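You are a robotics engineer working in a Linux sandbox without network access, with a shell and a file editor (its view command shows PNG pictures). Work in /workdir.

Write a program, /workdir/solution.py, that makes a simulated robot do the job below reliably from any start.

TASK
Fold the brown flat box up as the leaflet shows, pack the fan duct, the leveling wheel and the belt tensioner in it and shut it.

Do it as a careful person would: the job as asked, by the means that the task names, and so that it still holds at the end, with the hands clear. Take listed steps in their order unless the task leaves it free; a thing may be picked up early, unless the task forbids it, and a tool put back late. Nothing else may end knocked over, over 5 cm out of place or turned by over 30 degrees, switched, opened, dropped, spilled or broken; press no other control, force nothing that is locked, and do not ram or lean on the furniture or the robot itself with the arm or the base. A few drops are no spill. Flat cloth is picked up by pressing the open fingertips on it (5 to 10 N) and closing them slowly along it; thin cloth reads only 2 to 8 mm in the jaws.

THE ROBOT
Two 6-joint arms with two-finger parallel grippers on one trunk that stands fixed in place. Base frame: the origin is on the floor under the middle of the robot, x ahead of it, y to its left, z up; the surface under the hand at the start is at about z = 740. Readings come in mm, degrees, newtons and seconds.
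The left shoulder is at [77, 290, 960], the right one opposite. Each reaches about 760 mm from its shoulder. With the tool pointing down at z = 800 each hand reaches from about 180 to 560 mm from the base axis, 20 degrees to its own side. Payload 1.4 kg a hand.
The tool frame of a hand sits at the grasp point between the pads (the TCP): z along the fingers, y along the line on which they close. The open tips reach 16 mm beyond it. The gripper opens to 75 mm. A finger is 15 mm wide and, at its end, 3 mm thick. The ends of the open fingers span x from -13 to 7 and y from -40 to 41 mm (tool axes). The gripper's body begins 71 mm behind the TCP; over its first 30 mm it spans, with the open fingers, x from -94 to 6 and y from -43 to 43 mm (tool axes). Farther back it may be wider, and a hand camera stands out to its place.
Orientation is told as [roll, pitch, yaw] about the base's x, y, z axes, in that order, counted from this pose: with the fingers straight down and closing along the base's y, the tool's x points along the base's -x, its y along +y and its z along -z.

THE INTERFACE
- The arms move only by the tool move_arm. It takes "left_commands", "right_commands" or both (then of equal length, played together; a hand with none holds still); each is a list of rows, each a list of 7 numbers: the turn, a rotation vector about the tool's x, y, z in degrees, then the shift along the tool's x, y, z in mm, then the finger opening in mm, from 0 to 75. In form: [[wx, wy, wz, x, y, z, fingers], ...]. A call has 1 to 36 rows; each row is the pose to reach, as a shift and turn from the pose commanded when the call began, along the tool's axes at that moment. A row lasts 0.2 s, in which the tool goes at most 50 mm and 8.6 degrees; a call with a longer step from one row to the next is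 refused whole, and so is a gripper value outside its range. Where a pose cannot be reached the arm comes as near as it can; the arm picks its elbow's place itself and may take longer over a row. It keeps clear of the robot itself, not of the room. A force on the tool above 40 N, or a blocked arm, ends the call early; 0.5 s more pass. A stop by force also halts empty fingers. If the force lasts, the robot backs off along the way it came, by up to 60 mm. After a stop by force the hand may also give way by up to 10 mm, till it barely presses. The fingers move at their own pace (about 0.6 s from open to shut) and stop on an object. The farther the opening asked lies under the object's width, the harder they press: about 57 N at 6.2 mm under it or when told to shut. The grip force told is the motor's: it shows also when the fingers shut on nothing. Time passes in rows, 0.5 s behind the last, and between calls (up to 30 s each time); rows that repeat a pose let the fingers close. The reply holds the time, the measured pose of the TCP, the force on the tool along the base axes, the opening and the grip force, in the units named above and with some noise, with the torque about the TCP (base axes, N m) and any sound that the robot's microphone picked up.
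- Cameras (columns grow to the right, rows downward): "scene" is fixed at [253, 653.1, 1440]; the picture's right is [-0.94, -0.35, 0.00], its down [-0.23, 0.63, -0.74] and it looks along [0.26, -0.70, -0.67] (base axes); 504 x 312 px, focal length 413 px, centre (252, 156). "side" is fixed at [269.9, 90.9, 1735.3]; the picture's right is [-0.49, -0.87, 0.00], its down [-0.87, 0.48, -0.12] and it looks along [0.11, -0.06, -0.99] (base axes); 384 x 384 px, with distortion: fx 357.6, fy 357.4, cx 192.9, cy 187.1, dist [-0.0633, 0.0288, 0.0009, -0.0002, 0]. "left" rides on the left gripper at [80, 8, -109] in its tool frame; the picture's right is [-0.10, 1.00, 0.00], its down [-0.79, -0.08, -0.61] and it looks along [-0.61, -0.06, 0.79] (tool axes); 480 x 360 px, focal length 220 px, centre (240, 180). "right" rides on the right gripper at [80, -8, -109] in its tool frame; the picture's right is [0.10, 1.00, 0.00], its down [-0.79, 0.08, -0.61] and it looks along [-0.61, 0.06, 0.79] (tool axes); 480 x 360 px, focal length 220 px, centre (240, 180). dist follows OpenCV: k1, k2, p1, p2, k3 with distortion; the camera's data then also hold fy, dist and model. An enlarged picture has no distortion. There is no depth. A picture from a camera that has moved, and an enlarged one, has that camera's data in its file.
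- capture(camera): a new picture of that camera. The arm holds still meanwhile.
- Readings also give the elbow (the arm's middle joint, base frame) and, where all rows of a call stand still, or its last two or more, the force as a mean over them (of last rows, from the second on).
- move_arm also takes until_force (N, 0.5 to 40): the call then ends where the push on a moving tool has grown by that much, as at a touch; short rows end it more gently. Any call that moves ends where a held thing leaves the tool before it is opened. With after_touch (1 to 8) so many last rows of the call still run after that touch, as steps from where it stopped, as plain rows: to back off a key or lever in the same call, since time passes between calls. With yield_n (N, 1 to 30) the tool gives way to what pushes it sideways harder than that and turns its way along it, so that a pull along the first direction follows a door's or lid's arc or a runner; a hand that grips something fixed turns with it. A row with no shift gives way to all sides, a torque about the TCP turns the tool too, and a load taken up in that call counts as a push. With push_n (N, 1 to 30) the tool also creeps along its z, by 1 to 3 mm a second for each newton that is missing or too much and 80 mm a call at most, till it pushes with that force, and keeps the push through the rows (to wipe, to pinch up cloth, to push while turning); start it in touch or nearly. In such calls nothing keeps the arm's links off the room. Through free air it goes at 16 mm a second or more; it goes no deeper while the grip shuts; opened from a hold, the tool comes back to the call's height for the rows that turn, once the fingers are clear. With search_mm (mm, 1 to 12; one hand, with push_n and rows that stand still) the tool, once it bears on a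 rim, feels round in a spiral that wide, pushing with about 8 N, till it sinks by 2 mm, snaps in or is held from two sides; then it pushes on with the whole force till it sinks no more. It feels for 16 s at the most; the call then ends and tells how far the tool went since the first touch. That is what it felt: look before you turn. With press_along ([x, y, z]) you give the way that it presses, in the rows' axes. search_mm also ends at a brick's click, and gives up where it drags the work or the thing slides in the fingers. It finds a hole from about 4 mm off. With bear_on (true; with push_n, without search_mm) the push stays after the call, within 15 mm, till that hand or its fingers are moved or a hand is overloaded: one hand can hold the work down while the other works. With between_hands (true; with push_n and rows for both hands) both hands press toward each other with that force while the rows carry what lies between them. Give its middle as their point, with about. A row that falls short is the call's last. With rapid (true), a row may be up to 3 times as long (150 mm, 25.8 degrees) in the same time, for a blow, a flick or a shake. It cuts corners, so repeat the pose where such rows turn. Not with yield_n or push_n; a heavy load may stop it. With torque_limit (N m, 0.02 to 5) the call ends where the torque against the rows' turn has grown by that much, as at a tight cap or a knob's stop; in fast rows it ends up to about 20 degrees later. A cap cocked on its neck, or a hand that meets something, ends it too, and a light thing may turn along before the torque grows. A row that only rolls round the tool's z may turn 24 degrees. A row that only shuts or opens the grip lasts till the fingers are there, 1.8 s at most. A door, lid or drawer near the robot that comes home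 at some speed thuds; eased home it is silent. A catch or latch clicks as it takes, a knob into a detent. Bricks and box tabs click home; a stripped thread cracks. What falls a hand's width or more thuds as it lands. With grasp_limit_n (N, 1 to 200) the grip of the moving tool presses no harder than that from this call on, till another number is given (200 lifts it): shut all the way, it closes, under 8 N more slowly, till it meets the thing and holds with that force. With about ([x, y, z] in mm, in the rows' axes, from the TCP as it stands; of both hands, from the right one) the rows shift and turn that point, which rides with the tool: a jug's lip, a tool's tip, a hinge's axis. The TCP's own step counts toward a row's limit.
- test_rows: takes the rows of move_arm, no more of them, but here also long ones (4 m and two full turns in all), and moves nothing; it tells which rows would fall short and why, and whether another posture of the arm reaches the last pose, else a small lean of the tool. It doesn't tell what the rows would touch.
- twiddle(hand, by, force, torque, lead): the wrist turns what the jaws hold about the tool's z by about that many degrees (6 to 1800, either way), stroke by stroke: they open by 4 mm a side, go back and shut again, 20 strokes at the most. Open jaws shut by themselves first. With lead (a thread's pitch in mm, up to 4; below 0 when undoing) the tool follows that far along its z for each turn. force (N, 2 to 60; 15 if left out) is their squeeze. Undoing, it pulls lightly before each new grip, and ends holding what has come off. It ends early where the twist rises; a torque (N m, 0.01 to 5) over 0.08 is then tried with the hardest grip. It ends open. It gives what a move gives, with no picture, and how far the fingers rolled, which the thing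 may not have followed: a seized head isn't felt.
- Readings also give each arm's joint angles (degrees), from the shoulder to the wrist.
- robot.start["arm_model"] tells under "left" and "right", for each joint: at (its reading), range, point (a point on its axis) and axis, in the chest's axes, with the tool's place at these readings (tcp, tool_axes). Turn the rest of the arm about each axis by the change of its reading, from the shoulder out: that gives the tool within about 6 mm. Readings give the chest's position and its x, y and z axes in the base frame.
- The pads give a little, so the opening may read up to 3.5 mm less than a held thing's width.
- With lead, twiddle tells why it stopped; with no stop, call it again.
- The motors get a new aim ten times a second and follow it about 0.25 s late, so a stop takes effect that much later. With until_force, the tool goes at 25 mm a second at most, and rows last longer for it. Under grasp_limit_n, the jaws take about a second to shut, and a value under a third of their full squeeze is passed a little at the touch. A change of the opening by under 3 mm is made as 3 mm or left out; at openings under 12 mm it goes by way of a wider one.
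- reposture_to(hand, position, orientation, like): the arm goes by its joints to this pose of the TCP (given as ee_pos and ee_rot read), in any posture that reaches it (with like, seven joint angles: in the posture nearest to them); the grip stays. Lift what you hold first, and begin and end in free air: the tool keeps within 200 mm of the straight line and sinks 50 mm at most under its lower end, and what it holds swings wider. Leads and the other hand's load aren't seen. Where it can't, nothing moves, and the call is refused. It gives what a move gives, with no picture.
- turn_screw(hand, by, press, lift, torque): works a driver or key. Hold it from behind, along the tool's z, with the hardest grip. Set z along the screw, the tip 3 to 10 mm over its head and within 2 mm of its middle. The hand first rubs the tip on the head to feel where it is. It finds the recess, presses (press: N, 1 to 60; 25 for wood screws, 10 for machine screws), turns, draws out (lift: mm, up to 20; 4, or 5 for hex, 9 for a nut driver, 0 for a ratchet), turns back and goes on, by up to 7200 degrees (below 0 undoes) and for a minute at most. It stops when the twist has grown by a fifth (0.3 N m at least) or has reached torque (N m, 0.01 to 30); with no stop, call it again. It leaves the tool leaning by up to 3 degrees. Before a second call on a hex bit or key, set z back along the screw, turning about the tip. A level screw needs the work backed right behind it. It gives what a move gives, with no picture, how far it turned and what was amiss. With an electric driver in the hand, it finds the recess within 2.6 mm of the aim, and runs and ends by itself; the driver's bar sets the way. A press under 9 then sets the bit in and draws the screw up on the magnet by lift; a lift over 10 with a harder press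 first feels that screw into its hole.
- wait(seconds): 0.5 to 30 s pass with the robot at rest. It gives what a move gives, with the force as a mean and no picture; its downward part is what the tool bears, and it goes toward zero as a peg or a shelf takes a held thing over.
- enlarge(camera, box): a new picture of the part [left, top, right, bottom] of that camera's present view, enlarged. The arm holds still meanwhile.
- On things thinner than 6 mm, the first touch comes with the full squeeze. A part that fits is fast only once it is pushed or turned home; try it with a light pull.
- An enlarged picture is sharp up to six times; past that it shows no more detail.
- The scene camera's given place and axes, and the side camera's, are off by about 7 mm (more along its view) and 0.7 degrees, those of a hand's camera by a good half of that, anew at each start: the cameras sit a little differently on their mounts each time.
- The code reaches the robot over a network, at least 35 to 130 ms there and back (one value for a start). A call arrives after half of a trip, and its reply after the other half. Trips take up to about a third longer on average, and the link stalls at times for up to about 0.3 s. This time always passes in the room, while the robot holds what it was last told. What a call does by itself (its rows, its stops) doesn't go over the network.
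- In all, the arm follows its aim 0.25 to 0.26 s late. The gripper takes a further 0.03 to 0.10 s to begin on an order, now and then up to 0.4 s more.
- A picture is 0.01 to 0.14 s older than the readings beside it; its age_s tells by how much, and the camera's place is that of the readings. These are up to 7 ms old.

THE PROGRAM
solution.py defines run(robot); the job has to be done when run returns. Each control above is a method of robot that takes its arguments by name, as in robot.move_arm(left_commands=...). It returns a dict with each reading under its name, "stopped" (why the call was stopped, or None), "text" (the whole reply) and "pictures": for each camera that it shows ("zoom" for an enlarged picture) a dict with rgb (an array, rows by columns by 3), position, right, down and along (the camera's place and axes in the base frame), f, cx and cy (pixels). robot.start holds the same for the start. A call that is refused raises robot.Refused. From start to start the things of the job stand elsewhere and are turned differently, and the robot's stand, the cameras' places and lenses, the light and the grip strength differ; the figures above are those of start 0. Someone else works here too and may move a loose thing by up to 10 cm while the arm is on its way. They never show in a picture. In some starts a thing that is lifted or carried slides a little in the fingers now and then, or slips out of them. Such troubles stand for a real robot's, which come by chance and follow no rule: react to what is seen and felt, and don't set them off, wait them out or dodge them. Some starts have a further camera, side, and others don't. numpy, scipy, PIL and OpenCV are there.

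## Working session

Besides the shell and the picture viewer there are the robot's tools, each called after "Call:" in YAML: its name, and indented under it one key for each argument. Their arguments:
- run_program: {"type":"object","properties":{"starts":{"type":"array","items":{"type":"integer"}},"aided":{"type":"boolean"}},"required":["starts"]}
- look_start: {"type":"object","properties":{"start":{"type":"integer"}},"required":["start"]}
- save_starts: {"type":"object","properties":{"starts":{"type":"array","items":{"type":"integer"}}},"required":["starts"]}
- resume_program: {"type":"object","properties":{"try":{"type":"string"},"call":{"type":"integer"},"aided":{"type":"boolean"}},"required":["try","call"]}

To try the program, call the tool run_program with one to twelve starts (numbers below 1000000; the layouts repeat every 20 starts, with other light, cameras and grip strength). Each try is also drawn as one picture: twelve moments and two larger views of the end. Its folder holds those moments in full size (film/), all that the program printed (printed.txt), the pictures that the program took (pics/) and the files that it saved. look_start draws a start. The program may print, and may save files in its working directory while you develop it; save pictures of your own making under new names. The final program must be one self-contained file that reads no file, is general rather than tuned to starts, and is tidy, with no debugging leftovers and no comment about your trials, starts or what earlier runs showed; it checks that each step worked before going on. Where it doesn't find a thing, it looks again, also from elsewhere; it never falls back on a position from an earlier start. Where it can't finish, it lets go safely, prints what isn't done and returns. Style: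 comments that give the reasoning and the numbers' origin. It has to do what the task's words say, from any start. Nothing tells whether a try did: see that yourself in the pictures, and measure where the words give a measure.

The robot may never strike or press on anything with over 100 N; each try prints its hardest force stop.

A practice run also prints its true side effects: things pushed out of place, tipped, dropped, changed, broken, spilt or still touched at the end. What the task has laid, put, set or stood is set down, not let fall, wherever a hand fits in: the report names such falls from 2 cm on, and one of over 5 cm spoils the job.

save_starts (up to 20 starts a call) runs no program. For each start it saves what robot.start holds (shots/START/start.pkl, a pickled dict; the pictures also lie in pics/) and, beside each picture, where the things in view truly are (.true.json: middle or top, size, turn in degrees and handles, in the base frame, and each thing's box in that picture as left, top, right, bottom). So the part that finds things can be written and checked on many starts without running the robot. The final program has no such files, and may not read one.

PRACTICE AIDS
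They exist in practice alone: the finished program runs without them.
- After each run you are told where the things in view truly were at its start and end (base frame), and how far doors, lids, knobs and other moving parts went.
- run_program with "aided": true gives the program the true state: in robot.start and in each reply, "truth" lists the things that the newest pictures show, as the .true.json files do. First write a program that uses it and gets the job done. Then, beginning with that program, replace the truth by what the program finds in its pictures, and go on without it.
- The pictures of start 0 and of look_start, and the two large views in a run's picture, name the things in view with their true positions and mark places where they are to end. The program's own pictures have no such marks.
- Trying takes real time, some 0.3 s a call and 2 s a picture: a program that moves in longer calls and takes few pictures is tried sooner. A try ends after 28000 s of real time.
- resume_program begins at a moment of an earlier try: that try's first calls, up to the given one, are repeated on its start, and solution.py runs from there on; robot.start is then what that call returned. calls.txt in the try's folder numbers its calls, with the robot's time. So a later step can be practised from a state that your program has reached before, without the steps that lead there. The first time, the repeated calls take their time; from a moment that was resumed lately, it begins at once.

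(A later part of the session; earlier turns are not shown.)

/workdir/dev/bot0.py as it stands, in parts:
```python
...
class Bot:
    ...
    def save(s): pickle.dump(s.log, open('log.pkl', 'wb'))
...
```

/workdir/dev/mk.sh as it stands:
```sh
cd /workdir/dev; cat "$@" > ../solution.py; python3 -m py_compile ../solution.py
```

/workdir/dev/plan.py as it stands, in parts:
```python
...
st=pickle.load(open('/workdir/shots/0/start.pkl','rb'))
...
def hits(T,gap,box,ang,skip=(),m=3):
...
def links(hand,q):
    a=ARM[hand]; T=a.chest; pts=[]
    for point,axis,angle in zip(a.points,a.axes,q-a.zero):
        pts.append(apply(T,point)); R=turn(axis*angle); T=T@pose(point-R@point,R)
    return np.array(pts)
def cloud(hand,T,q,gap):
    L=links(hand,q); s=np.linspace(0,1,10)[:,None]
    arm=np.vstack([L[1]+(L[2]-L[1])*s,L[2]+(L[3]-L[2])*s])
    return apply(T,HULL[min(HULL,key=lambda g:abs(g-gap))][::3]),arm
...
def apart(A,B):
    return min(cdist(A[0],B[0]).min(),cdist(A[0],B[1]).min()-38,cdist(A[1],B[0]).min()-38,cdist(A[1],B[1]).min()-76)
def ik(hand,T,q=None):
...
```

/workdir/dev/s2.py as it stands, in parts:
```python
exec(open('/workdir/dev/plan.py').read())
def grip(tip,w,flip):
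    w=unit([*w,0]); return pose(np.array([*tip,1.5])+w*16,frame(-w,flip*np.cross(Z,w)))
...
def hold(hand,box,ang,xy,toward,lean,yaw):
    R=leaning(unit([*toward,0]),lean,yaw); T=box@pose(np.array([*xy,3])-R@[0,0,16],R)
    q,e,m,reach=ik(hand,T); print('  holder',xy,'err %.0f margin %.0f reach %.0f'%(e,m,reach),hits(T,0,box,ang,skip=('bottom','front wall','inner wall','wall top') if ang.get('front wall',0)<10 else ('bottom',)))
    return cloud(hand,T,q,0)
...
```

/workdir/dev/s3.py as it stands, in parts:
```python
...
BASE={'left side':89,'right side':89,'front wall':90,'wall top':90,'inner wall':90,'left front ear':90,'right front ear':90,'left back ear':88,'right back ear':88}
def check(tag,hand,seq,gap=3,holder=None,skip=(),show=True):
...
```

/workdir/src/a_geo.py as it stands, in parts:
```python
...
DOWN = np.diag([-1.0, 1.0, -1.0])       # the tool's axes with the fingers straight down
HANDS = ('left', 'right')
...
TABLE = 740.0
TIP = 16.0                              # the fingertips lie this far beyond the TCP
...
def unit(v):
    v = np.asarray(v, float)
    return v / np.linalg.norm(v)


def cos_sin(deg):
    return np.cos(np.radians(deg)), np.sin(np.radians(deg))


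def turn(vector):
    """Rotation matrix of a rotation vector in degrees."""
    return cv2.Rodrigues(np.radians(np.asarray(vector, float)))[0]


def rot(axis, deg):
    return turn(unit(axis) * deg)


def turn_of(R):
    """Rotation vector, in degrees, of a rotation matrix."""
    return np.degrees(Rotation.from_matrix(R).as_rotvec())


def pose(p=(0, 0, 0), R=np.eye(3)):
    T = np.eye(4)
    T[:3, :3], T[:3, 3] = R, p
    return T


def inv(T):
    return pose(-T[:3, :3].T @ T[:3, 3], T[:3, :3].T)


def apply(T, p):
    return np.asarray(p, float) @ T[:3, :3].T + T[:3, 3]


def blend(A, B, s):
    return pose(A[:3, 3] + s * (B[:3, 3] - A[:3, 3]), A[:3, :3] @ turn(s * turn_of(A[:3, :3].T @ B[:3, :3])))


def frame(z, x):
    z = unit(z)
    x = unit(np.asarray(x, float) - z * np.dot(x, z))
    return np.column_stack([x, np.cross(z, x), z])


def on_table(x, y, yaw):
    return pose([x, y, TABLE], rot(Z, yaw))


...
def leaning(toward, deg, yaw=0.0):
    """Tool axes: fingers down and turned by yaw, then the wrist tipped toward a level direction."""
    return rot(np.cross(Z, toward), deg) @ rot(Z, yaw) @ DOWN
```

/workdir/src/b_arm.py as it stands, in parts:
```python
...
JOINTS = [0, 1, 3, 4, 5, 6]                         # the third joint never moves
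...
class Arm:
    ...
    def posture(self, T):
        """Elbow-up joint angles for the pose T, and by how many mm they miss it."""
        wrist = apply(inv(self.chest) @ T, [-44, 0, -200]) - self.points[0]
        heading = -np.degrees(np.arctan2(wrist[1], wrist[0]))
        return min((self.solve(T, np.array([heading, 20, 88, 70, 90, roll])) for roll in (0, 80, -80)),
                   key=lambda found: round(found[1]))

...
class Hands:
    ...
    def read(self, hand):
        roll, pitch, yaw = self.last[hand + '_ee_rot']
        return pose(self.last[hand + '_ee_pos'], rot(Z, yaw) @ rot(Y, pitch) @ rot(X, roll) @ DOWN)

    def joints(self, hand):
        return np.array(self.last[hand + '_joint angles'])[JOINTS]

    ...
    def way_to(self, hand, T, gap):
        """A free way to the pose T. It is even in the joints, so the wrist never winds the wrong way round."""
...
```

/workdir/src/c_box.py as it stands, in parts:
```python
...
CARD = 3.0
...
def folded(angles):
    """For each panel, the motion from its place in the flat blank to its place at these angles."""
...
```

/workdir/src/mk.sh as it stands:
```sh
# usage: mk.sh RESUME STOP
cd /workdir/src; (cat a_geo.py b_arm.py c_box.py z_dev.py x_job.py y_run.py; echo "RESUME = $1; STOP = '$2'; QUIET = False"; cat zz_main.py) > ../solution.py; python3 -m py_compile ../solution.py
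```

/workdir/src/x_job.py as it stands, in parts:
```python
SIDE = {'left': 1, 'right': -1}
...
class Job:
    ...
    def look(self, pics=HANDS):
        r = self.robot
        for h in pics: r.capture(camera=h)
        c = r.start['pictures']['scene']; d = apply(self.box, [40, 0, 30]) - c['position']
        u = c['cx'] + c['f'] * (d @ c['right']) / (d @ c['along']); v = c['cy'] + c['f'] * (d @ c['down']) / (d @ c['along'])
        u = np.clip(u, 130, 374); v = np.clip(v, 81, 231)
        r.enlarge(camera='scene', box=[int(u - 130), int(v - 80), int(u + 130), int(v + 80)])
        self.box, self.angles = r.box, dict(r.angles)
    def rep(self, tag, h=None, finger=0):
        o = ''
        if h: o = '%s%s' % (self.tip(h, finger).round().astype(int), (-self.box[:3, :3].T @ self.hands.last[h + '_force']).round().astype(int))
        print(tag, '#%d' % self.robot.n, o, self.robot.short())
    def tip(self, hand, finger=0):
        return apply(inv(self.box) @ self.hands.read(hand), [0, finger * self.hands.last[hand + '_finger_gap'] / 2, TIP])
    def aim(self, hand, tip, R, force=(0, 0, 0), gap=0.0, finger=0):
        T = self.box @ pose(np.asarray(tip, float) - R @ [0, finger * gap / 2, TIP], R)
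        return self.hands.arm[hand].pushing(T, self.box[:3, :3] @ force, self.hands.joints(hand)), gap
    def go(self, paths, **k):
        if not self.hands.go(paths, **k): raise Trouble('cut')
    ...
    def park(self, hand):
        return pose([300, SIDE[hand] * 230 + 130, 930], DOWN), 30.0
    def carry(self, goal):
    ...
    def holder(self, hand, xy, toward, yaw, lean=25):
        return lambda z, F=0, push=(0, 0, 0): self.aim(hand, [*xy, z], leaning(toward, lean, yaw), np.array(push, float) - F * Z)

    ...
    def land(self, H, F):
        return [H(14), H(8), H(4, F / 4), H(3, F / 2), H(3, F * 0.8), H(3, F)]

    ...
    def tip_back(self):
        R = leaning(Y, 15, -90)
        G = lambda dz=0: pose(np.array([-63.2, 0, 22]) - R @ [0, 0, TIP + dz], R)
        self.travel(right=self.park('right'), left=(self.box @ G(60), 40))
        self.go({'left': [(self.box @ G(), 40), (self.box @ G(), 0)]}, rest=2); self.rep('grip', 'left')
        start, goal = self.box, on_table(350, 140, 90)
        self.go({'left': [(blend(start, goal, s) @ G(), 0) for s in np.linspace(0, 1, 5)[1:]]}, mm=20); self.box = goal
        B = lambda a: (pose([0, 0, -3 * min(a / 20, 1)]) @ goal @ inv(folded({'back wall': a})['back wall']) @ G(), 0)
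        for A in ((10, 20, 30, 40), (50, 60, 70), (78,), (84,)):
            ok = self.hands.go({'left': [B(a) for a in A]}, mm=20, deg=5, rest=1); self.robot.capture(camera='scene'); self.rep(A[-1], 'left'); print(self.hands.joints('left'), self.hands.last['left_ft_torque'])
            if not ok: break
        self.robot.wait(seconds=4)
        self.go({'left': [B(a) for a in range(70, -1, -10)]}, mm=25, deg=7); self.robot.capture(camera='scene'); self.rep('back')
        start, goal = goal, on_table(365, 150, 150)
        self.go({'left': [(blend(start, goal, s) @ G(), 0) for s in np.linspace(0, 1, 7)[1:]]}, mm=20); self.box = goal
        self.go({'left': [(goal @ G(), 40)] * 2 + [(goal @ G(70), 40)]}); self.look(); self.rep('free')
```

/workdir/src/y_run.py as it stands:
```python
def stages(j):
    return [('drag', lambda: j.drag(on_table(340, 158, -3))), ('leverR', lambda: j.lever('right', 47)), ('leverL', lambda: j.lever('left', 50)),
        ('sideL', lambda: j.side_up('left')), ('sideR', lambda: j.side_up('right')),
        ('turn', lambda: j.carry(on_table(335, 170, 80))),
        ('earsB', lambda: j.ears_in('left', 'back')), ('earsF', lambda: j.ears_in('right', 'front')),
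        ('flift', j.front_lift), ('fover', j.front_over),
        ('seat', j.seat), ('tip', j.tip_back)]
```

```bash
cd /workdir; cat > dev/s5.py <<'E'
import sys; args=sys.argv[1:]; sys.argv=['','']
exec(open('/workdir/dev/s3.py').read())
print(links('left',ARM['left'].zero))
def score(hand,seq,skip,gap=3,Hd=None):
    q=None; mm=99; r0=999; r1=0; dd=999
    for box,ang,T in seq:
        if q is None: q,e=ARM[hand].posture(T)
        qn,e,m,reach=ik(hand,T,q)
        if e>1 or np.abs(qn-q).max()>50: return None
        q=qn; mm=min(mm,m); r0=min(r0,reach); r1=max(r1,reach)
        if hits(T,gap,box,ang,skip=skip,m=0): return None
        if Hd is not None: dd=min(dd,apart(cloud(hand,T,q,gap),Hd))
    return mm,r0,r1,dd
if args[0]=='wing':
 for th in map(int,args[1:]):
  for cx,cy in ((330,160),(380,160),(430,175)):
    box=on_table(cx,cy,th)
    for s,side in ((1,'left'),(-1,'right')):
      name=side+' lid wing'; best=[]
      for psi in (45,60,75,90):
        c,n=cos_sin(psi)
        for flip in (1,-1):
          G=grip((205,s*102),(n,s*c),flip)
          for b1 in (45,65,85):
            seq=[]
            for a in np.linspace(0,150,7):
                ang={**BASE,'back wall':40+(b1-40)*min(a/100,1),'lid':2,name:a}; seq.append((box,ang,box@folded(ang)[name]@G))
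            r=score('left',seq,(name,'lid flap'))
            if r: best.append((min(r[0],(r[1]-150)/3,(516-r[2])),psi,flip*s,b1,*r[:3]))
      best.sort(reverse=True)
      print(th,cx,cy,side,[tuple(int(v) for v in b) for b in best[:3]],flush=True)
E
(timeout 550 python3 dev/s5.py wing 70 90 > v/s5a.txt &  timeout 550 python3 dev/s5.py wing 110 130 > v/s5b.txt; wait); cat v/s5a.txt v/s5b.txt
```

```text
[[  60.2  300.1  919.1]
 [  77.5  290.1  960. ]
 [ 132.4  258.5 1216.3]
 [ 350.3  133.4 1193.3]
 [ 384.6  113.5 1119.4]
 [ 350.6  133.3 1084. ]]
70 330 160 left []
70 330 160 right []
70 380 160 left []
70 380 160 right []
70 430 175 left []
70 430 175 right []
90 330 160 left []
90 330 160 right []
90 380 160 left []
90 380 160 right []
90 430 175 left []
90 430 175 right []
[[  60.2  300.1  919.1]
 [  77.5  290.1  960. ]
 [ 132.4  258.5 1216.3]
 [ 350.3  133.4 1193.3]
 [ 384.6  113.5 1119.4]
 [ 350.6  133.3 1084. ]]
110 330 160 left []
110 330 160 right [(10, 75, -1, 85, 10, 290, 423), (5, 90, -1, 85, 5, 314, 365)]
110 380 160 left []
110 380 160 right [(4, 75, -1, 85, 4, 328, 464), (3, 90, -1, 85, 3, 355, 408)]
110 430 175 left []
110 430 175 right []
130 330 160 left []
130 330 160 right [(27, 90, -1, 85, 27, 260, 347), (20, 75, -1, 85, 20, 298, 383), (16, 75, -1, 65, 26, 199, 322)]
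130 380 160 left []
130 380 160 right [(24, 90, -1, 85, 24, 287, 389), (23, 75, -1, 65, 23, 233, 354), (15, 75, -1, 85, 15, 335, 425)]
130 430 175 left []
130 430 175 right [(20, 90, -1, 85, 20, 330, 430), (18, 75, -1, 65, 18, 270, 400), (9, 75, -1, 85, 9, 369, 466)]
```

```bash
cd /workdir; cat >> dev/s5.py <<'E'
if args[0]=='wing2':
 for th,cx,cy,D0 in eval(args[1]):
    box=on_table(cx,cy,th)
    for s,side in ((1,'left'),(-1,'right')):
      name=side+' lid wing'; best=[]
      for psi in (45,60,75):
        c,n=cos_sin(psi)
        for flip in (-s,):
          G=grip((205,s*102),(n,s*c),flip)
          for D1 in (55,75,95,110):
            seq=[]
            for a in np.linspace(0,150,7):
                D=D0+(D1-D0)*min(a/100,1); b=min(D,52+(D-52)*0.5)
                ang={**BASE,'back wall':b,'lid':D-b,name:a}; seq.append((box,ang,box@folded(ang)[name]@G))
            r=score('left',seq,(name,'lid flap'))
            if r: best.append((min(r[0],(r[1]-150)/3,(516-r[2])),psi,D1,*r[:3]))
      best.sort(reverse=True)
      print(th,cx,cy,D0,side,[tuple(int(v) for v in b) for b in best[:3]],flush=True)
E
(timeout 550 python3 dev/s5.py wing2 "[(th,360,170,D) for th in (80,100,120) for D in (52,62,72,85)]" > v/s5a.txt &  timeout 550 python3 dev/s5.py wing2 "[(th,cx,170,D) for th in (140,160,180) for cx in (400,440) for D in (40,52)]" > v/s5b.txt; wait); tail -n +7 v/s5a.txt; tail -n +7 v/s5b.txt
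```

```text
80 360 170 52 left []
80 360 170 52 right []
80 360 170 62 left []
80 360 170 62 right []
80 360 170 72 left []
80 360 170 72 right []
80 360 170 85 left []
80 360 170 85 right []
100 360 170 52 left []
100 360 170 52 right []
100 360 170 62 left []
100 360 170 62 right [(0, 75, 110, 0, 367, 483), (0, 75, 95, 0, 322, 483)]
100 360 170 72 left []
100 360 170 72 right [(0, 75, 95, 0, 322, 484)]
100 360 170 85 left []
100 360 170 85 right []
120 360 170 52 left []
120 360 170 52 right [(12, 75, 75, 12, 254, 399), (12, 75, 95, 12, 335, 429)]
120 360 170 62 left []
120 360 170 62 right [(12, 75, 75, 12, 254, 409), (12, 75, 95, 12, 335, 433), (0, 60, 75, 0, 238, 459)]
120 360 170 72 left []
120 360 170 72 right [(12, 75, 75, 12, 254, 423), (10, 75, 95, 10, 335, 443)]
120 360 170 85 left [(17, 75, 75, 26, 202, 307), (14, 60, 75, 16, 193, 351), (14, 60, 55, 25, 193, 299)]
120 360 170 85 right [(10, 75, 75, 10, 254, 446), (4, 75, 95, 4, 335, 463)]
140 400 170 40 left []
140 400 170 40 right [(30, 75, 75, 30, 279, 369), (17, 60, 75, 17, 288, 408), (10, 60, 55, 19, 182, 377)]
140 400 170 52 left []
140 400 170 52 right [(30, 75, 75, 30, 279, 371), (14, 60, 75, 14, 288, 418), (10, 60, 55, 20, 182, 390)]
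140 440 170 40 left []
140 440 170 40 right [(27, 75, 75, 27, 310, 404), (18, 60, 55, 18, 211, 405), (18, 75, 55, 27, 204, 342)]
140 440 170 52 left [(14, 45, 55, 20, 193, 368), (-2, 60, 75, 11, 142, 416), (-2, 60, 55, 13, 142, 317)]
140 440 170 52 right [(27, 75, 75, 27, 310, 406), (18, 75, 55, 27, 204, 365), (16, 60, 55, 16, 211, 424)]
160 400 170 40 left [(23, 45, 55, 23, 257, 343), (20, 60, 55, 29, 212, 293), (15, 60, 75, 15, 263, 398)]
160 400 170 40 right [(25, 45, 55, 25, 263, 339), (22, 60, 55, 30, 216, 291), (15, 60, 75, 15, 250, 396)]
160 400 170 52 left [(23, 75, 75, 31, 221, 351), (20, 60, 55, 29, 212, 311), (20, 45, 55, 20, 257, 362)]
160 400 170 52 right [(22, 60, 55, 30, 216, 304), (21, 45, 55, 21, 263, 355), (20, 75, 75, 29, 210, 349)]
160 440 170 40 left [(32, 60, 55, 32, 246, 322), (23, 45, 55, 23, 294, 373), (10, 60, 75, 10, 252, 431)]
160 440 170 40 right [(30, 60, 55, 32, 241, 324), (23, 45, 55, 23, 287, 375), (15, 75, 75, 26, 197, 384)]
160 440 170 52 left [(32, 60, 55, 37, 246, 333), (23, 75, 75, 28, 220, 382), (20, 45, 55, 20, 294, 385)]
160 440 170 52 right [(30, 60, 55, 36, 241, 338), (27, 75, 75, 28, 233, 384), (18, 45, 55, 18, 287, 391)]
180 400 170 40 left [(30, 75, 75, 30, 278, 371), (17, 60, 75, 17, 285, 409), (10, 60, 55, 17, 180, 388)]
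180 400 170 40 right []
180 400 170 52 left [(30, 75, 75, 30, 278, 375), (14, 60, 75, 14, 285, 422), (10, 60, 55, 17, 180, 399)]
180 400 170 52 right []
180 440 170 40 left [(27, 75, 75, 27, 310, 402), (20, 60, 55, 22, 212, 392), (17, 75, 55, 27, 201, 329)]
180 440 170 40 right []
180 440 170 52 left [(27, 75, 75, 27, 310, 402), (19, 60, 55, 19, 212, 413), (17, 75, 55, 27, 201, 354)]
180 440 170 52 right [(19, 45, 55, 21, 209, 365), (2, 60, 75, 11, 156, 418), (2, 60, 55, 16, 156, 313)]
```

```bash
cd /workdir; cat >> dev/s5.py <<'E'
if args[0]=='wing3':
 for cx,cy,th in ((410,130,155),(410,175,160),(430,175,160)):
    box=on_table(cx,cy,th); print(cx,cy,th)
    for xy,to,lean,yaw in (((-15,25),(-.5,1),28,-90),((-15,25),(-.5,1),35,-90),((-15,30),(-.3,1),30,-180),((-15,30),(-.3,1),30,-150),((-15,30),(-.3,1),35,-120)):
      Hd=hold('right',box,{**BASE,'back wall':45},xy,to,lean,yaw)
      for s,side in ((1,'left'),(-1,'right')):
        name=side+' lid wing'; c,n=cos_sin(60); G=grip((200,s*102),(n,s*c),-s); seq=[]
        for a in np.linspace(0,155,9):
            ang={**BASE,'back wall':40+12*min(a/100,1),'lid':2,name:a}; seq.append((box,ang,box@folded(ang)[name]@G))
        check(side,'left',seq,3,Hd,skip=(name,'lid flap'))
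if args[0]=='flap':
 W={**BASE,'left lid wing':86,'right lid wing':86}
 for cx,cy,th in ((340,120,90),(340,175,90),(340,175,100),(320,175,80)):
    box=on_table(cx,cy,th); print(cx,cy,th)
    R=leaning(Y,0,-90); T=box@pose(np.array([-63,0,22])-R@[0,0,16],R); q,e,m,reach=ik('right',T); print('  grip',e,m,reach)
    Hd=hold('right',box,{**BASE,'back wall':45},(-25,0),(-1,0),28,-90)
    for flip in (1,-1):
      for D1,A in ((45,100),(30,110),(15,125)):
        G=grip((248,0),(1,0),flip); seq=[]
        for a in np.linspace(0,A,9):
            ang={**W,'back wall':45+(D1-45)*a/A,'lid':0,'lid flap':a}; seq.append((box,ang,box@folded(ang)['lid flap']@G))
        check('flip %d D1 %d'%(flip,D1),'left',seq,3,Hd,skip=('lid flap',))
E
python3 dev/s5.py wing3 | tail -n +7; python3 dev/s5.py flap | tail -n +7
```

```text
410 130 155
  holder (-15, 25) err 0 margin 53 reach 469 ['table']
  left                       ######### margin 30 reach 214-310 apart 45 
  right                      ######### margin 31 reach 219-307 apart 64 
  holder (-15, 25) err 0 margin 60 reach 449 ['table']
  left                       ######### margin 30 reach 214-310 apart 56 
  right                      ######### margin 31 reach 219-307 apart 75 
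  holder (-15, 30) err 0 margin 51 reach 428 ['front wall', 'wall top', 'inner wall', 'left side', 'left front ear']
  left                       ######### margin 30 reach 214-310 apart 27 
  right                      ######### margin 31 reach 219-307 apart 43 
  holder (-15, 30) err 0 margin 60 reach 442 ['front wall', 'wall top', 'inner wall', 'left side', 'left front ear']
  left                       ######### margin 30 reach 214-310 apart 53 
  right                      ######### margin 31 reach 219-307 apart 85 
  holder (-15, 30) err 0 margin 63 reach 431 ['left side', 'table']
  left                       ######### margin 30 reach 214-310 apart 63 
  right                      ######### margin 31 reach 219-307 apart 104 
410 175 160
  holder (-15, 25) err 0 margin 32 reach 508 ['table']
  left                       ######### margin 28 reach 204-294 apart 41 
  right                      ######### margin 27 reach 202-295 apart 64 
  holder (-15, 25) err 0 margin 49 reach 489 ['table']
  left                       ######### margin 28 reach 204-294 apart 54 
  right                      ######### margin 27 reach 202-295 apart 75 
  holder (-15, 30) err 0 margin 53 reach 468 ['front wall', 'wall top', 'inner wall', 'left side', 'left front ear']
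  left                       ######### margin 28 reach 204-294 apart 27 
  right                      ######### margin 27 reach 202-295 apart 43 
  holder (-15, 30) err 0 margin 50 reach 482 ['front wall', 'wall top', 'inner wall', 'left side', 'left front ear']
  left                       ######### margin 28 reach 204-294 apart 53 
  right                      ######### margin 27 reach 202-295 apart 85 
  holder (-15, 30) err 0 margin 53 reach 471 ['left side', 'table']
  left                       ######### margin 28 reach 204-294 apart 62 
  right                      ######### margin 27 reach 202-295 apart 104 
430 175 160
  holder (-15, 25) err 7 margin 0 reach 514 ['table']
  left                       ######### margin 32 reach 222-307 apart 35 
  right                      ######### margin 30 reach 214-312 apart 64 
  holder (-15, 25) err 0 margin 37 reach 504 ['table']
  left                       ######### margin 32 reach 222-307 apart 51 
  right                      ######### margin 30 reach 214-312 apart 75 
  holder (-15, 30) err 0 margin 48 reach 484 ['front wall', 'wall top', 'inner wall', 'left side', 'left front ear']
  left                       ######### margin 32 reach 222-307 apart 27 
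  right                      ######### margin 30 reach 214-312 apart 43 
  holder (-15, 30) err 0 margin 43 reach 497 ['front wall', 'wall top', 'inner wall', 'left side', 'left front ear']
  left                       ######### margin 32 reach 222-307 apart 53 
  right                      ######### margin 30 reach 214-312 apart 85 
  holder (-15, 30) err 0 margin 49 reach 486 ['left side', 'table']
  left                       ######### margin 32 reach 222-307 apart 59 
  right                      ######### margin 30 reach 214-312 apart 104 
340 120 90
  grip 0.02487687874225592 30.782503433409346 465.64871005122785
  holder (-25, 0) err 0 margin 68 reach 403 ['front wall', 'wall top', 'inner wall', 'right front ear']
  flip 1 D1 45               ######### margin 11 reach 349-387 apart 12 
  flip 1 D1 30               ######### margin 17 reach 339-378 apart 45 
  flip 1 D1 15               ######### margin 17 reach 327-378 apart 52 
  flip -1 D1 45              xxxxxxxxx margin 0 reach 263-317 apart 31 
  flip -1 D1 30              xxxxxxxxx margin 0 reach 251-307 apart 60 
  flip -1 D1 15              xxxxxxxxx margin 0 reach 235-307 apart 71 
340 175 90
  grip 0.004080713894341396 16.0463593568321 507.40005175216635
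  holder (-25, 0) err 0 margin 60 reach 440 ['front wall', 'wall top', 'inner wall', 'right front ear']
  flip 1 D1 45               ######### margin 8 reach 343-408 apart 15 
  flip 1 D1 30               ######### margin 8 reach 328-408 apart 48 
  flip 1 D1 15               ######### margin 8 reach 315-408 apart 52 
  flip -1 D1 45              xxxxxxxxx margin 0 reach 255-343 apart 36 
  flip -1 D1 30              xxxxxxxxx margin 0 reach 236-343 apart 63 
  flip -1 D1 15              xxxxxxxxx margin 0 reach 219-343 apart 71 
340 175 100
  grip 3.866707529892037 10.517938406295585 514.4879054846845
  holder (-25, 0) err 0 margin 54 reach 464 ['front wall', 'wall top', 'inner wall', 'right front ear']
  flip 1 D1 45               ######### margin 14 reach 326-361 apart 9 
  flip 1 D1 30               ######### margin 17 reach 314-361 apart 41 
  flip 1 D1 15               ######### margin 17 reach 301-361 apart 52 
  flip -1 D1 45              xxxxxxxxx margin 0 reach 243-294 apart 26 
  flip -1 D1 30              xxxxxxxxx margin 0 reach 228-294 apart 57 
  flip -1 D1 15              xxxxxxxxx margin 0 reach 211-294 apart 71 
320 175 80
  grip 0.009984926020080567 25.94491565253061 483.1949507414186
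  holder (-25, 0) err 0 margin 54 reach 406 ['front wall', 'wall top', 'inner wall', 'right front ear']
  flip 1 D1 45               ######### margin 0 reach 330-435 apart 21 
  flip 1 D1 30               ######### margin 0 reach 314-435 apart 55 
  flip 1 D1 15               ######### margin 0 reach 303-435 apart 52 
  flip -1 D1 45              xxxxxxxxx margin 0 reach 240-375 apart 44 
  flip -1 D1 30              xxxxxxxxx margin 0 reach 218-375 apart 71 
  flip -1 D1 15              xxxxxxxxx margin 0 reach 202-375 apart 71 
```

```bash
cd /workdir/src; python3 - <<'E'
s=open('x_job.py').read()
s=s.replace("start, goal = goal, on_table(365, 150, 150)","start, goal = goal, on_table(410, 160, 160)")
s=s.replace("""            ok = self.hands.go({'left': [B(a) for a in A]}, mm=20, deg=5, rest=1); self.robot.capture(camera='scene'); self.rep(A[-1], 'left'); print(self.hands.joints('left'), self.hands.last['left_ft_torque'])""","""            ok = self.hands.go({'left': [B(a) for a in A]}, mm=25, deg=7, rest=1)""")
s=s.replace("for A in ((10, 20, 30, 40), (50, 60, 70), (78,), (84,)):","for A in ((10, 20, 30, 40, 50, 60, 70, 78), (84,)):")
s+='''
    def over_to(self, hand, T, gap, height=190):
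        up = lambda P: pose([*P[:2, 3], max(P[2, 3], TABLE + height)], P[:3, :3])
        self.go({hand: [(up(self.hands.command[hand]), self.hands.gap[hand])]}, mm=45)
        self.go({hand: self.hands.way_to(hand, up(T), gap) + [(T, gap)]}, mm=45, deg=8)

    def twist(self, name, tip, toward, flip, peak, lid_end, wait=3):
        w = unit([*toward, 0])
        G = lambda back=0: pose(np.array([*tip, CARD / 2]) + w * (TIP + back), frame(-w, flip * np.cross(Z, w)))
        a0, b0 = self.angles[name], self.angles['back wall']
        def P(a, back=0, b=None):
            b = b0 + (lid_end - b0) * np.clip((a - a0) / (0.7 * peak), 0, 1) if b is None else b
            return self.box @ folded({**self.angles, name: a, 'back wall': b})[name] @ G(back)
        self.over_to('left', P(a0, 60), 45)
        self.look(('left',))
        self.go({'left': [(P(a0), 45), (P(a0), 0)]}, mm=25, rest=2); self.rep('grip')
        self.go({'left': [(P(a), 0) for a in np.linspace(a0, peak, 11)[1:]]}, mm=25, deg=7, rest=1)
        self.robot.wait(seconds=wait); self.look(('left', 'right')); self.rep('peak', 'left'); print(self.hands.last['left_ft_torque'])
        rest = 0.58 * peak; b = (b0 + lid_end) / 2
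        self.go({'left': [(P(a, 0, lid_end + (b - lid_end) * (peak - a) / (peak - rest)), 0) for a in np.linspace(peak, rest, 5)[1:]] + [(P(rest, 0, b), 25)] * 2 + [(P(rest, 70, b), 25)]}, mm=25)
        self.look(('left', 'right')); self.rep('free')

    def wings(self):
        H = self.holder('right', [-15, 25], [-.5, 1, 0], -90, 34)
        self.over_to('left', *self.park('left'))
        self.over_to('right', *H(70), 120); self.go({'right': self.land(H, 16)})
        for hand in HANDS:
            s = SIDE[hand]
            self.twist(hand + ' lid wing', (200, s * 102), (0.866, s * 0.5), -s, 155, 52)
        self.over_to('left', *self.park('left'))
        self.go({'right': [H(8), H(70)]}); self.over_to('right', *self.park('right'), 120); self.look(); self.rep('done')

    def by_front(self, goal):
        R = leaning(Y, 15, -90)
        G = lambda dz=0: pose(np.array([-63.2, 0, 22]) - R @ [0, 0, TIP + dz], R)
        self.over_to('left', self.box @ G(60), 40)
        self.go({'left': [(self.box @ G(), 40), (self.box @ G(), 0)]}, rest=2)
        start = self.box
        self.go({'left': [(blend(start, goal, s) @ G(), 0) for s in np.linspace(0, 1, 7)[1:]]}, mm=20)
        self.go({'left': [(goal @ G(), 40)] * 2 + [(goal @ G(70), 40)]}); self.look(); self.rep('free')

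    def flap(self):
        H = self.holder('right', [-15, 10], [-1, 0.3, 0], -90, 26)
        self.over_to('left', *self.park('left'), 220)
        self.over_to('right', *H(70), 120); self.go({'right': self.land(H, 16)})
        self.twist('lid flap', (248, 0), (1, 0), 1, 115, 25)
'''
open('x_job.py','w').write(s)
s=open('y_run.py').read()
s=s.replace("('tip', j.tip_back)]","('tip', j.tip_back),\n        ('wings', j.wings), ('back', lambda: j.by_front(on_table(340, 150, 100))), ('flap', j.flap), ('end', lambda: None)]")
open('y_run.py','w').write(s)
s=open('x_job.py').read()
s=s.replace("return pose([300, SIDE[hand] * 230 + 130, 930], DOWN), 30.0","return pose([330, 330 if hand == 'left' else -130, 950], DOWN), 30.0")
open('x_job.py','w').write(s)
E
sh mk.sh "('029_start0','tip')" end
```

```text
(no output)
```

Call:
resume_program:
  try: "029_start0"
  call: 146
  aided: true

```text
start 0: the program ran to its end; ended at 248 s after 20 calls; force stops 0; side effects: spares box is still touched; picture: runs/030_start0/film.png
truly, at the start (base frame, mm): brown flat box middle [347.0, 92.0, 741.0], turned -83.0 degrees; fan duct middle [334.0, -163.0, 753.0], turned -74.0 degrees; brown flat box inside top [349.0, 92.0, 743.0], turned -83.0 degrees; leveling wheel middle [412.0, -148.0, 753.0], turned -80.0 degrees; belt tensioner middle [491.0, -134.0, 753.0], turned -88.0 degrees; spares tray middle [412.0, -148.0, 744.0], turned -80.0 degrees; brown flat box left side middle [335.0, 195.0, 741.0], turned to 0.0 degrees (shut 90.0, open 0.0); brown flat box front wall middle [260.0, 82.0, 741.0], turned to -0.0 degrees (shut 90.0, open 0.0); brown flat box left front ear middle [245.0, 184.0, 741.0], turned to -0.0 degrees (shut 90.0, open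 0.0); brown flat box wall top middle [235.0, 79.0, 741.0], turned to -0.0 degrees (shut 90.0, open 0.0); brown flat box inner wall middle [211.0, 76.0, 741.0], turned to 0.0 degrees (shut 90.0, open 0.0); brown flat box left back ear middle [422.0, 205.0, 741.0], turned to 0.0 degrees (shut 90.0, open 0.0); brown flat box back wall middle [435.0, 103.0, 741.0], turned to -0.0 degrees (shut 90.0, open 0.0); brown flat box right side middle [360.0, -10.0, 741.0], turned to 0.0 degrees (shut 90.0, open 0.0); brown flat box right front ear middle [270.0, -21.0, 741.0], turned to -0.0 degrees (shut 90.0, open 0.0); brown flat box right back ear middle [447.0, 1.0, 741.0], turned to 0.0 degrees (shut 90.0, open 0.0)
truly, at the end (base frame, mm): brown flat box middle [411.0, 163.0, 741.0], turned 71.0 degrees; fan duct middle [334.0, -163.0, 753.0], turned -74.0 degrees; brown flat box inside top [409.0, 163.0, 743.0], turned 71.0 degrees; leveling wheel middle [412.0, -148.0, 753.0], turned -80.0 degrees; belt tensioner middle [491.0, -134.0, 753.0], turned -88.0 degrees; brown flat box left front ear middle [453.0, 91.0, 763.0], turned to 89.5 degrees (shut 90.0, open 0.0); brown flat box inner wall middle [467.0, 144.0, 764.0], turned to 93.9 degrees (shut 90.0, open 0.0); brown flat box left side middle [384.0, 85.0, 763.0], turned to 88.9 degrees (shut 90.0, open 0.0); brown flat box front wall middle [474.0, 141.0, 763.0], turned to 89.3 degrees (shut 90.0, open 0.0); brown flat box wall top middle [471.0, 143.0, 785.0], turned to 85.1 degrees (shut 90.0, open 0.0); brown flat box left back ear middle [330.0, 129.0, 763.0], turned to 83.6 degrees (shut 90.0, open 0.0); brown flat box right front ear middle [488.0, 194.0, 763.0], turned to 89.5 degrees (shut 90.0,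 open 0.0); brown flat box back wall middle [331.0, 190.0, 754.0], turned to 35.2 degrees (shut 90.0, open 0.0); brown flat box lid flap middle [205.0, 233.0, 846.0], turned to 0.0 degrees (shut 90.0, open 0.0); brown flat box right side middle [437.0, 241.0, 763.0], turned to 88.9 degrees (shut 90.0, open 0.0); brown flat box right back ear middle [368.0, 238.0, 763.0], turned to 85.9 degrees (shut 90.0, open 0.0)
truly, parts that move: brown flat box left side turns from 90 (shut) to 0 (open) degrees: 0 at the start, 0 to 90 on the way, 88.9 at the end; brown flat box front wall turns from 90 (shut) to 0 (open) degrees: -0 at the start, -0 to 93.5 on the way, 89.3 at the end; brown flat box left front ear turns from 90 (shut) to 0 (open) degrees: -0 at the start, -0 to 105.4 on the way, 89.5 at the end; brown flat box wall top turns from 90 (shut) to 0 (open) degrees: -0 at the start, -0 to 97.1 on the way, 85.1 at the end; brown flat box inner wall turns from 90 (shut) to 0 (open) degrees: 0 at the start, 0 to 107.7 on the way, 93.9 at the end; brown flat box left back ear turns from 90 (shut) to 0 (open) degrees: 0 at the start, 0 to 88.8 on the way, 83.6 at the end; brown flat box back wall turns from 90 (shut) to 0 (open) degrees: -0 at the start, -0.4 to 81.2 on the way, 35.2 at the end; brown flat box right side turns from 90 (shut) to 0 (open) degrees: 0 at the start, 0 to 90 on the way, 88.9 at the end
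== tip call 146 t 208.2
grip #148 [-65   0  23][0 1 0] box 346 176 82 t0 LS 89 RS 89 FW 90 WT 86 IW 95 LFE 90 RFE 90 LBE 82 RBE 86
back #154  box 351 151 91 t0 LS 89 RS 89 FW 90 WT 86 IW 95 BW 36 LFE 90 RFE 90 LBE 84 RBE 86
free #159  box 411 163 161 t0 LS 89 RS 89 FW 89 WT 85 IW 94 BW 35 LFE 90 RFE 90 LBE 84 RBE 86
== wings call 159 t 233.6
  move cut short: row 10 (row 10: the arm would meet the other arm; short by 13.0 mm and 6.0 degrees)
TROUBLE cut box 411 163 161 t0 LS 89 RS 89 FW 89 WT 85 IW 94 BW 35 LFE 90 RFE 90 LBE 84 RBE 86
```

```bash
cd /workdir; tail -8 runs/030_start0/calls.txt | cut -c1-200; python3 -c "
from PIL import Image
im=Image.open('runs/030_start0/film.png'); im.crop((0,400,1280,1000)).save('v/a.png')"
```

```text
159 233.8 s enlarge
160 234.8 s move_arm
161 238.1 s move_arm
162 238.8 s move_arm
163 242.0 s move_arm
164 244.2 s move_arm
165 245.0 s move_arm
166 247.7 s move_arm
```

View /workdir/v/a.png

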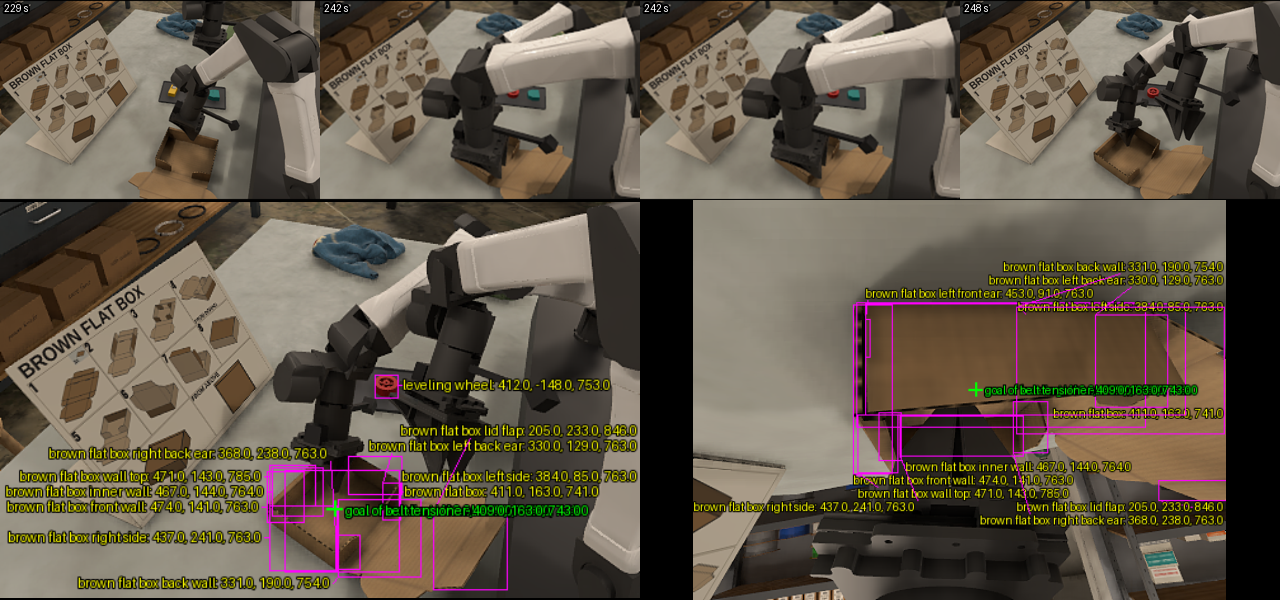

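```bash
cd /workdir; cat > dev/fake.py <<'E'
exec(open('/workdir/dev/plan.py').read())
class Fake:
    """kinematic stand-in: plays rows, reports reach and clearances"""
    Refused = RuntimeError
    def __init__(s, start, last=None):
        s.start = start; s.state = dict(last or start); s.job = None; s.n = 0; s.verbose = True; s.skip = (); s.worst = 999; s.t = 0; s.notes = []
        s.q = {h: np.array(s.state[h + '_joint angles'])[JOINTS] for h in HANDS}
        s.T = {h: pose(s.state[h + '_ee_pos'], (lambda r: rot(Z, r[2]) @ rot(Y, r[1]) @ rot(X, r[0]) @ DOWN)(s.state[h + '_ee_rot'])) for h in HANDS}
        s.g = {h: s.state[h + '_finger_gap'] for h in HANDS}
    def move_arm(s, left_commands=None, right_commands=None, **k):
        import traceback
        s.n += 1; cmd = {h: c for h, c in zip(HANDS, (left_commands, right_commands)) if c}
        T0 = dict(s.T); dmin = 999; bad = set(); mm = 99; rr = 0; r0 = 999; n = len(next(iter(cmd.values()))); s.t += 0.2 * n + 0.6
        for i in range(n):
            for h, c in cmd.items():
                T = T0[h] @ pose(c[i][3:6], turn(c[i][:3])); st = inv(s.T[h]) @ T
                if np.linalg.norm(st[:3, 3]) > 50.01 or np.linalg.norm(turn_of(st[:3, :3])) > 8.6: bad.add('STEP')
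                s.T[h], s.g[h] = T, c[i][6]
                s.q[h], e, m, reach = ik(h, T, s.q[h]); mm = min(mm, m); rr = max(rr, reach); r0 = min(r0, reach)
                if e > 1.5: bad.add('%s IK' % h)
            if i % 2 and i < n - 1: continue
            for h in cmd:
                if s.job is not None and s.job.box is not None:
                    bad |= {h[0] + ':' + x for x in hits(s.T[h], s.g[h], s.job.box, s.job.angles, m=0)}
            dmin = min(dmin, apart(*[cloud(h, s.T[h], s.q[h], s.g[h]) for h in HANDS]))
        fr = [f for f in traceback.extract_stack() if f.name not in ('go', 'move_arm', 'call', '<module>', 'steer', '<lambda>')]
        where = ' '.join('%s:%d' % (f.name, f.lineno) for f in fr[-2:])
        line = '  %3d %-34s rows %2d apart %3.0f margin %2.0f reach %3.0f-%3.0f %s' % (s.n, where, n, dmin, mm, r0, rr, ' '.join(sorted(x.replace(' ', '_') for x in bad)))
        s.notes.append((where, dmin, mm, rr, bad, line))
        if s.verbose: print(line)
        return s.reply()
    def reply(s):
        r = dict(s.state); r['stopped'] = None
        for h in HANDS:
            e = Rotation.from_matrix(s.T[h][:3, :3] @ DOWN.T).as_euler('xyz', degrees=True)
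            r.update({h + '_ee_pos': s.T[h][:3, 3], h + '_ee_rot': e, h + '_finger_gap': s.g[h], h + '_joint angles': np.insert(s.q[h], 2, 0), h + '_force': np.zeros(3)})
        r['time_s'] = s.t
        return r
    def wait(s, seconds): s.t += seconds; return s.reply()
    def capture(s, **k): return {}
    enlarge = capture
    def short(s): return ''
E
cat > dev/d1.py <<'E'
exec(open('/workdir/dev/fake.py').read())
exec(compile(open('/workdir/src/x_job.py').read(),'x','exec'))
ck=pickle.load(open('/workdir/runs/030_start0/ck_wings.pkl','rb'))
f=Fake(st,ck['last']); f.box=ck['box']; j=Job(f); f.job=j; j.hands.last=ck['last']; j.hands.command=dict(f.T); j.hands.gap=dict(f.g); j.angles=dict(ck['job']['angles'])
j.look=lambda *a:None; j.rep=lambda *a:None
tw=j.twist
def twist(name,*a,**k): tw(name,*a,**k); j.angles[name]=0.58*a[3]; j.angles['back wall']=42
j.twist=twist
j.wings(); g=on_table(340,150,100); j.by_front(g); j.box=g; j.flap()
E
cd src; python3 - <<'E'
s=open('x_job.py').read()
s=s.replace("""        self.over_to('left', *self.park('left'))
        self.over_to('right', *H(70), 120); self.go({'right': self.land(H, 16)})
        for hand in HANDS:
            s = SIDE[hand]
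            self.twist(hand + ' lid wing', (200, s * 102), (0.866, s * 0.5), -s, 155, 52)""","""        for hand in HANDS:
            s = SIDE[hand]
            self.twist(hand + ' lid wing', (200, s * 102), (0.866, s * 0.5), -s, 155, 52, H if s > 0 else None)""")
s=s.replace("peak, lid_end, wait=3):","peak, lid_end, H, wait=3):")
s=s.replace("""        self.over_to('left', P(a0, 60), 45)
""","""        self.over_to('left', P(a0, 60), 45, 170)
        if H: self.over_to('right', *H(70), 110); self.go({'right': self.land(H, 16)})
""")
s=s.replace("""        self.over_to('left', *self.park('left'), 220)
        self.over_to('right', *H(70), 120); self.go({'right': self.land(H, 16)})
        self.twist('lid flap', (248, 0), (1, 0), 1, 115, 25)""","""        self.twist('lid flap', (248, 0), (1, 0), 1, 115, 25, H)""")
s=s.replace("""        self.over_to('left', *self.park('left'))
        self.go({'right': [H(8), H(70)]}); self.over_to""","""        self.go({'right': [H(8), H(70)]}); self.over_to""")
s=s.replace("""        self.go({hand: self.hands.way_to(hand, up(T), gap) + [(T, gap)]}, mm=45, deg=8)""","""        way = self.hands.way_to(hand, T, gap)
        self.go({hand: [(up(P), g) for P, g in way[:-1]] + way[-1:]}, mm=45, deg=8)""")
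open('x_job.py','w').write(s)
E
cd ..; time python3 dev/d1.py
```

```text
    1 twist:241 over_to:230              rows  2 apart  85 margin 12 reach 452-465 
    2 twist:241 over_to:232              rows 24 apart  20 margin  6 reach 306-463 
    3 twist:242 over_to:230              rows  1 apart 200 margin 16 reach 408-408 
    4 twist:242 over_to:232              rows 12 apart 165 margin 18 reach 417-494 
    5 twist:7 twist:242                  rows  8 apart 162 margin 43 reach 481-490 r:bottom r:front_wall r:inner_wall r:left_front_ear r:left_side r:table r:wall_top
    6 twist:7 twist:244                  rows  6 apart 147 margin 31 reach 273-295 l:left_lid_wing
    7 twist:7 twist:245                  rows 31 apart  58 margin 24 reach 188-280 l:left_lid_wing
[-0.07, 0.0, 0.04]
    8 twist:7 twist:248                  rows 17 apart  65 margin 26 reach 196-281 
    9 twist:241 over_to:230              rows  1 apart  95 margin 36 reach 281-281 
   10 twist:241 over_to:232              rows 15 apart 102 margin 23 reach 277-294 
   11 twist:7 twist:244                  rows  6 apart 212 margin 35 reach 244-266 l:right_lid_wing
   12 twist:7 twist:245                  rows 31 apart 109 margin 27 reach 203-279 l:right_lid_wing
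[-0.07, 0.0, 0.04]
   13 twist:7 twist:248                  rows 17 apart 113 margin 29 reach 210-295 
   14 wings:256                          rows  7 apart 113 margin 40 reach 481-495 r:bottom r:front_wall r:inner_wall r:left_front_ear r:left_side r:table r:wall_top
   15 wings:256 over_to:230              rows  1 apart  97 margin 32 reach 503-503 
   16 wings:256 over_to:232              rows 12 apart 111 margin 16 reach 408-497 
   17 by_front:261 over_to:230           rows  1 apart 313 margin 33 reach 295-295 
   18 by_front:261 over_to:232           rows 13 apart 115 margin 15 reach 309-446 
   19 by_front:262                       rows  6 apart 132 margin 24 reach 426-434 l:front_wall l:inner_wall l:wall_top
   20 by_front:264                       rows 12 apart 123 margin 29 reach 329-419 l:inner_wall l:left_side l:wall_top
   21 by_front:265                       rows  5 apart 131 margin 50 reach 329-338 Traceback (most recent call last):
  File "/workdir/dev/d1.py", line 9, in <module>
    j.wings(); g=on_table(340,150,100); j.by_front(g); j.box=g; j.flap()
                                                                ~~~~~~^^
  File "x", line 269, in flap
  File "/workdir/dev/d1.py", line 7, in twist
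    def twist(name,*a,**k): tw(name,*a,**k); j.angles[name]=0.58*a[3]; j.angles['back wall']=42
                            ~~^^^^^^^^^^^^^
  File "x", line 237, in twist
KeyError: 'lid flap'

real	0m1.339s
user	0m1.286s
sys	0m0.097s
```

```bash
cd /workdir/src; python3 - <<'E'
s=open('x_job.py').read()
s=s.replace("a0, b0 = self.angles[name], self.angles['back wall']","a0, b0 = self.angles.get(name, 0), self.angles['back wall']")
s=s.replace("330 if hand == 'left' else -130","330 if hand == 'left' else -170")
s+='''
    def fork(self):
        L = folded(self.angles)['lid']
        R = L[:3, :3] @ frame(-X, Y)
        F = lambda x, n, gap, f=0: self.aim('left', apply(L, [x, 0, CARD / 2 + n]), R, -f * L[:3, 0], gap, -1)
        self.over_to('left', *F(275, 19, 45), 120); self.look(('left',))
        for P in (((250, 19, 45), (238, 19, 40, 6)), ((225, 19, 28, 8),), ((212, 19, 23, 8),), ((203, 18, 21, 6),), ((203, 4, 0),)):
            self.go({'left': [F(*p) for p in P]}, mm=8, rest=1); self.robot.capture(camera='left'); self.rep(P[-1][0], 'left', -1); print(self.hands.last['left_finger_gap'])
        self.go({'left': [F(203, 16, 20), F(240, 22, 30), F(280, 22, 30)]}, mm=15); self.look(); self.rep('free')
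'''
open('x_job.py','w').write(s)
s=open('y_run.py').read()
s=s.replace("('end',","('fork', j.fork), ('end',")
open('y_run.py','w').write(s)
E
sed -i "s/^j.wings()/Arm.pushing=lambda s,T,F,q:T\nj.wings()/; s/j.flap()$/j.flap(); j.fork()/" ../dev/d1.py; python3 ../dev/d1.py | tail -22; sh mk.sh "('030_start0','wings')" end
```

```text
   22 twist:241 over_to:230              rows  2 apart 170 margin 36 reach 352-368 
   23 twist:241 over_to:232              rows 12 apart 203 margin  4 reach 369-388 
   24 twist:242 over_to:230              rows  1 apart 455 margin 17 reach 394-394 
   25 twist:242 over_to:232              rows 12 apart 235 margin 21 reach 397-434 
   26 twist:7 twist:242                  rows  7 apart 241 margin 60 reach 426-430 
   27 twist:7 twist:244                  rows  6 apart 213 margin  9 reach 351-375 l:lid_flap
   28 twist:7 twist:245                  rows 21 apart  40 margin 23 reach 300-345 l:lid l:lid_flap l:right_lid_wing
[-0.07, 0.0, 0.04]
   29 twist:7 twist:248                  rows 13 apart  62 margin 23 reach 309-348 l:lid l:lid_flap l:right_lid_wing
   30 fork:275 over_to:230               rows  1 apart 196 margin 23 reach 348-348 
   31 fork:275 over_to:232               rows 12 apart 200 margin 12 reach 350-367 
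   32 fork:277                           rows  7 apart 205 margin 14 reach 345-363 
40.0
   33 fork:277                           rows  3 apart 191 margin 24 reach 337-341 l:lid_flap
28.0
   34 fork:277                           rows  3 apart 178 margin 27 reach 329-333 l:lid_flap
23.0
   35 fork:277                           rows  3 apart 171 margin 30 reach 325-327 l:lid_flap
21.0
   36 fork:277                           rows  2 apart 181 margin 32 reach 325-325 l:lid l:lid_flap
0.0
   37 fork:278                           rows  7 apart 180 margin 11 reach 325-369 l:lid_flap
```

```bash
cd /workdir/src; sed -i 's/on_table(340, 150, 100)/on_table(340, 150, 108)/' y_run.py; sh mk.sh "('030_start0','wings')" end
```

```text
(no output)
```

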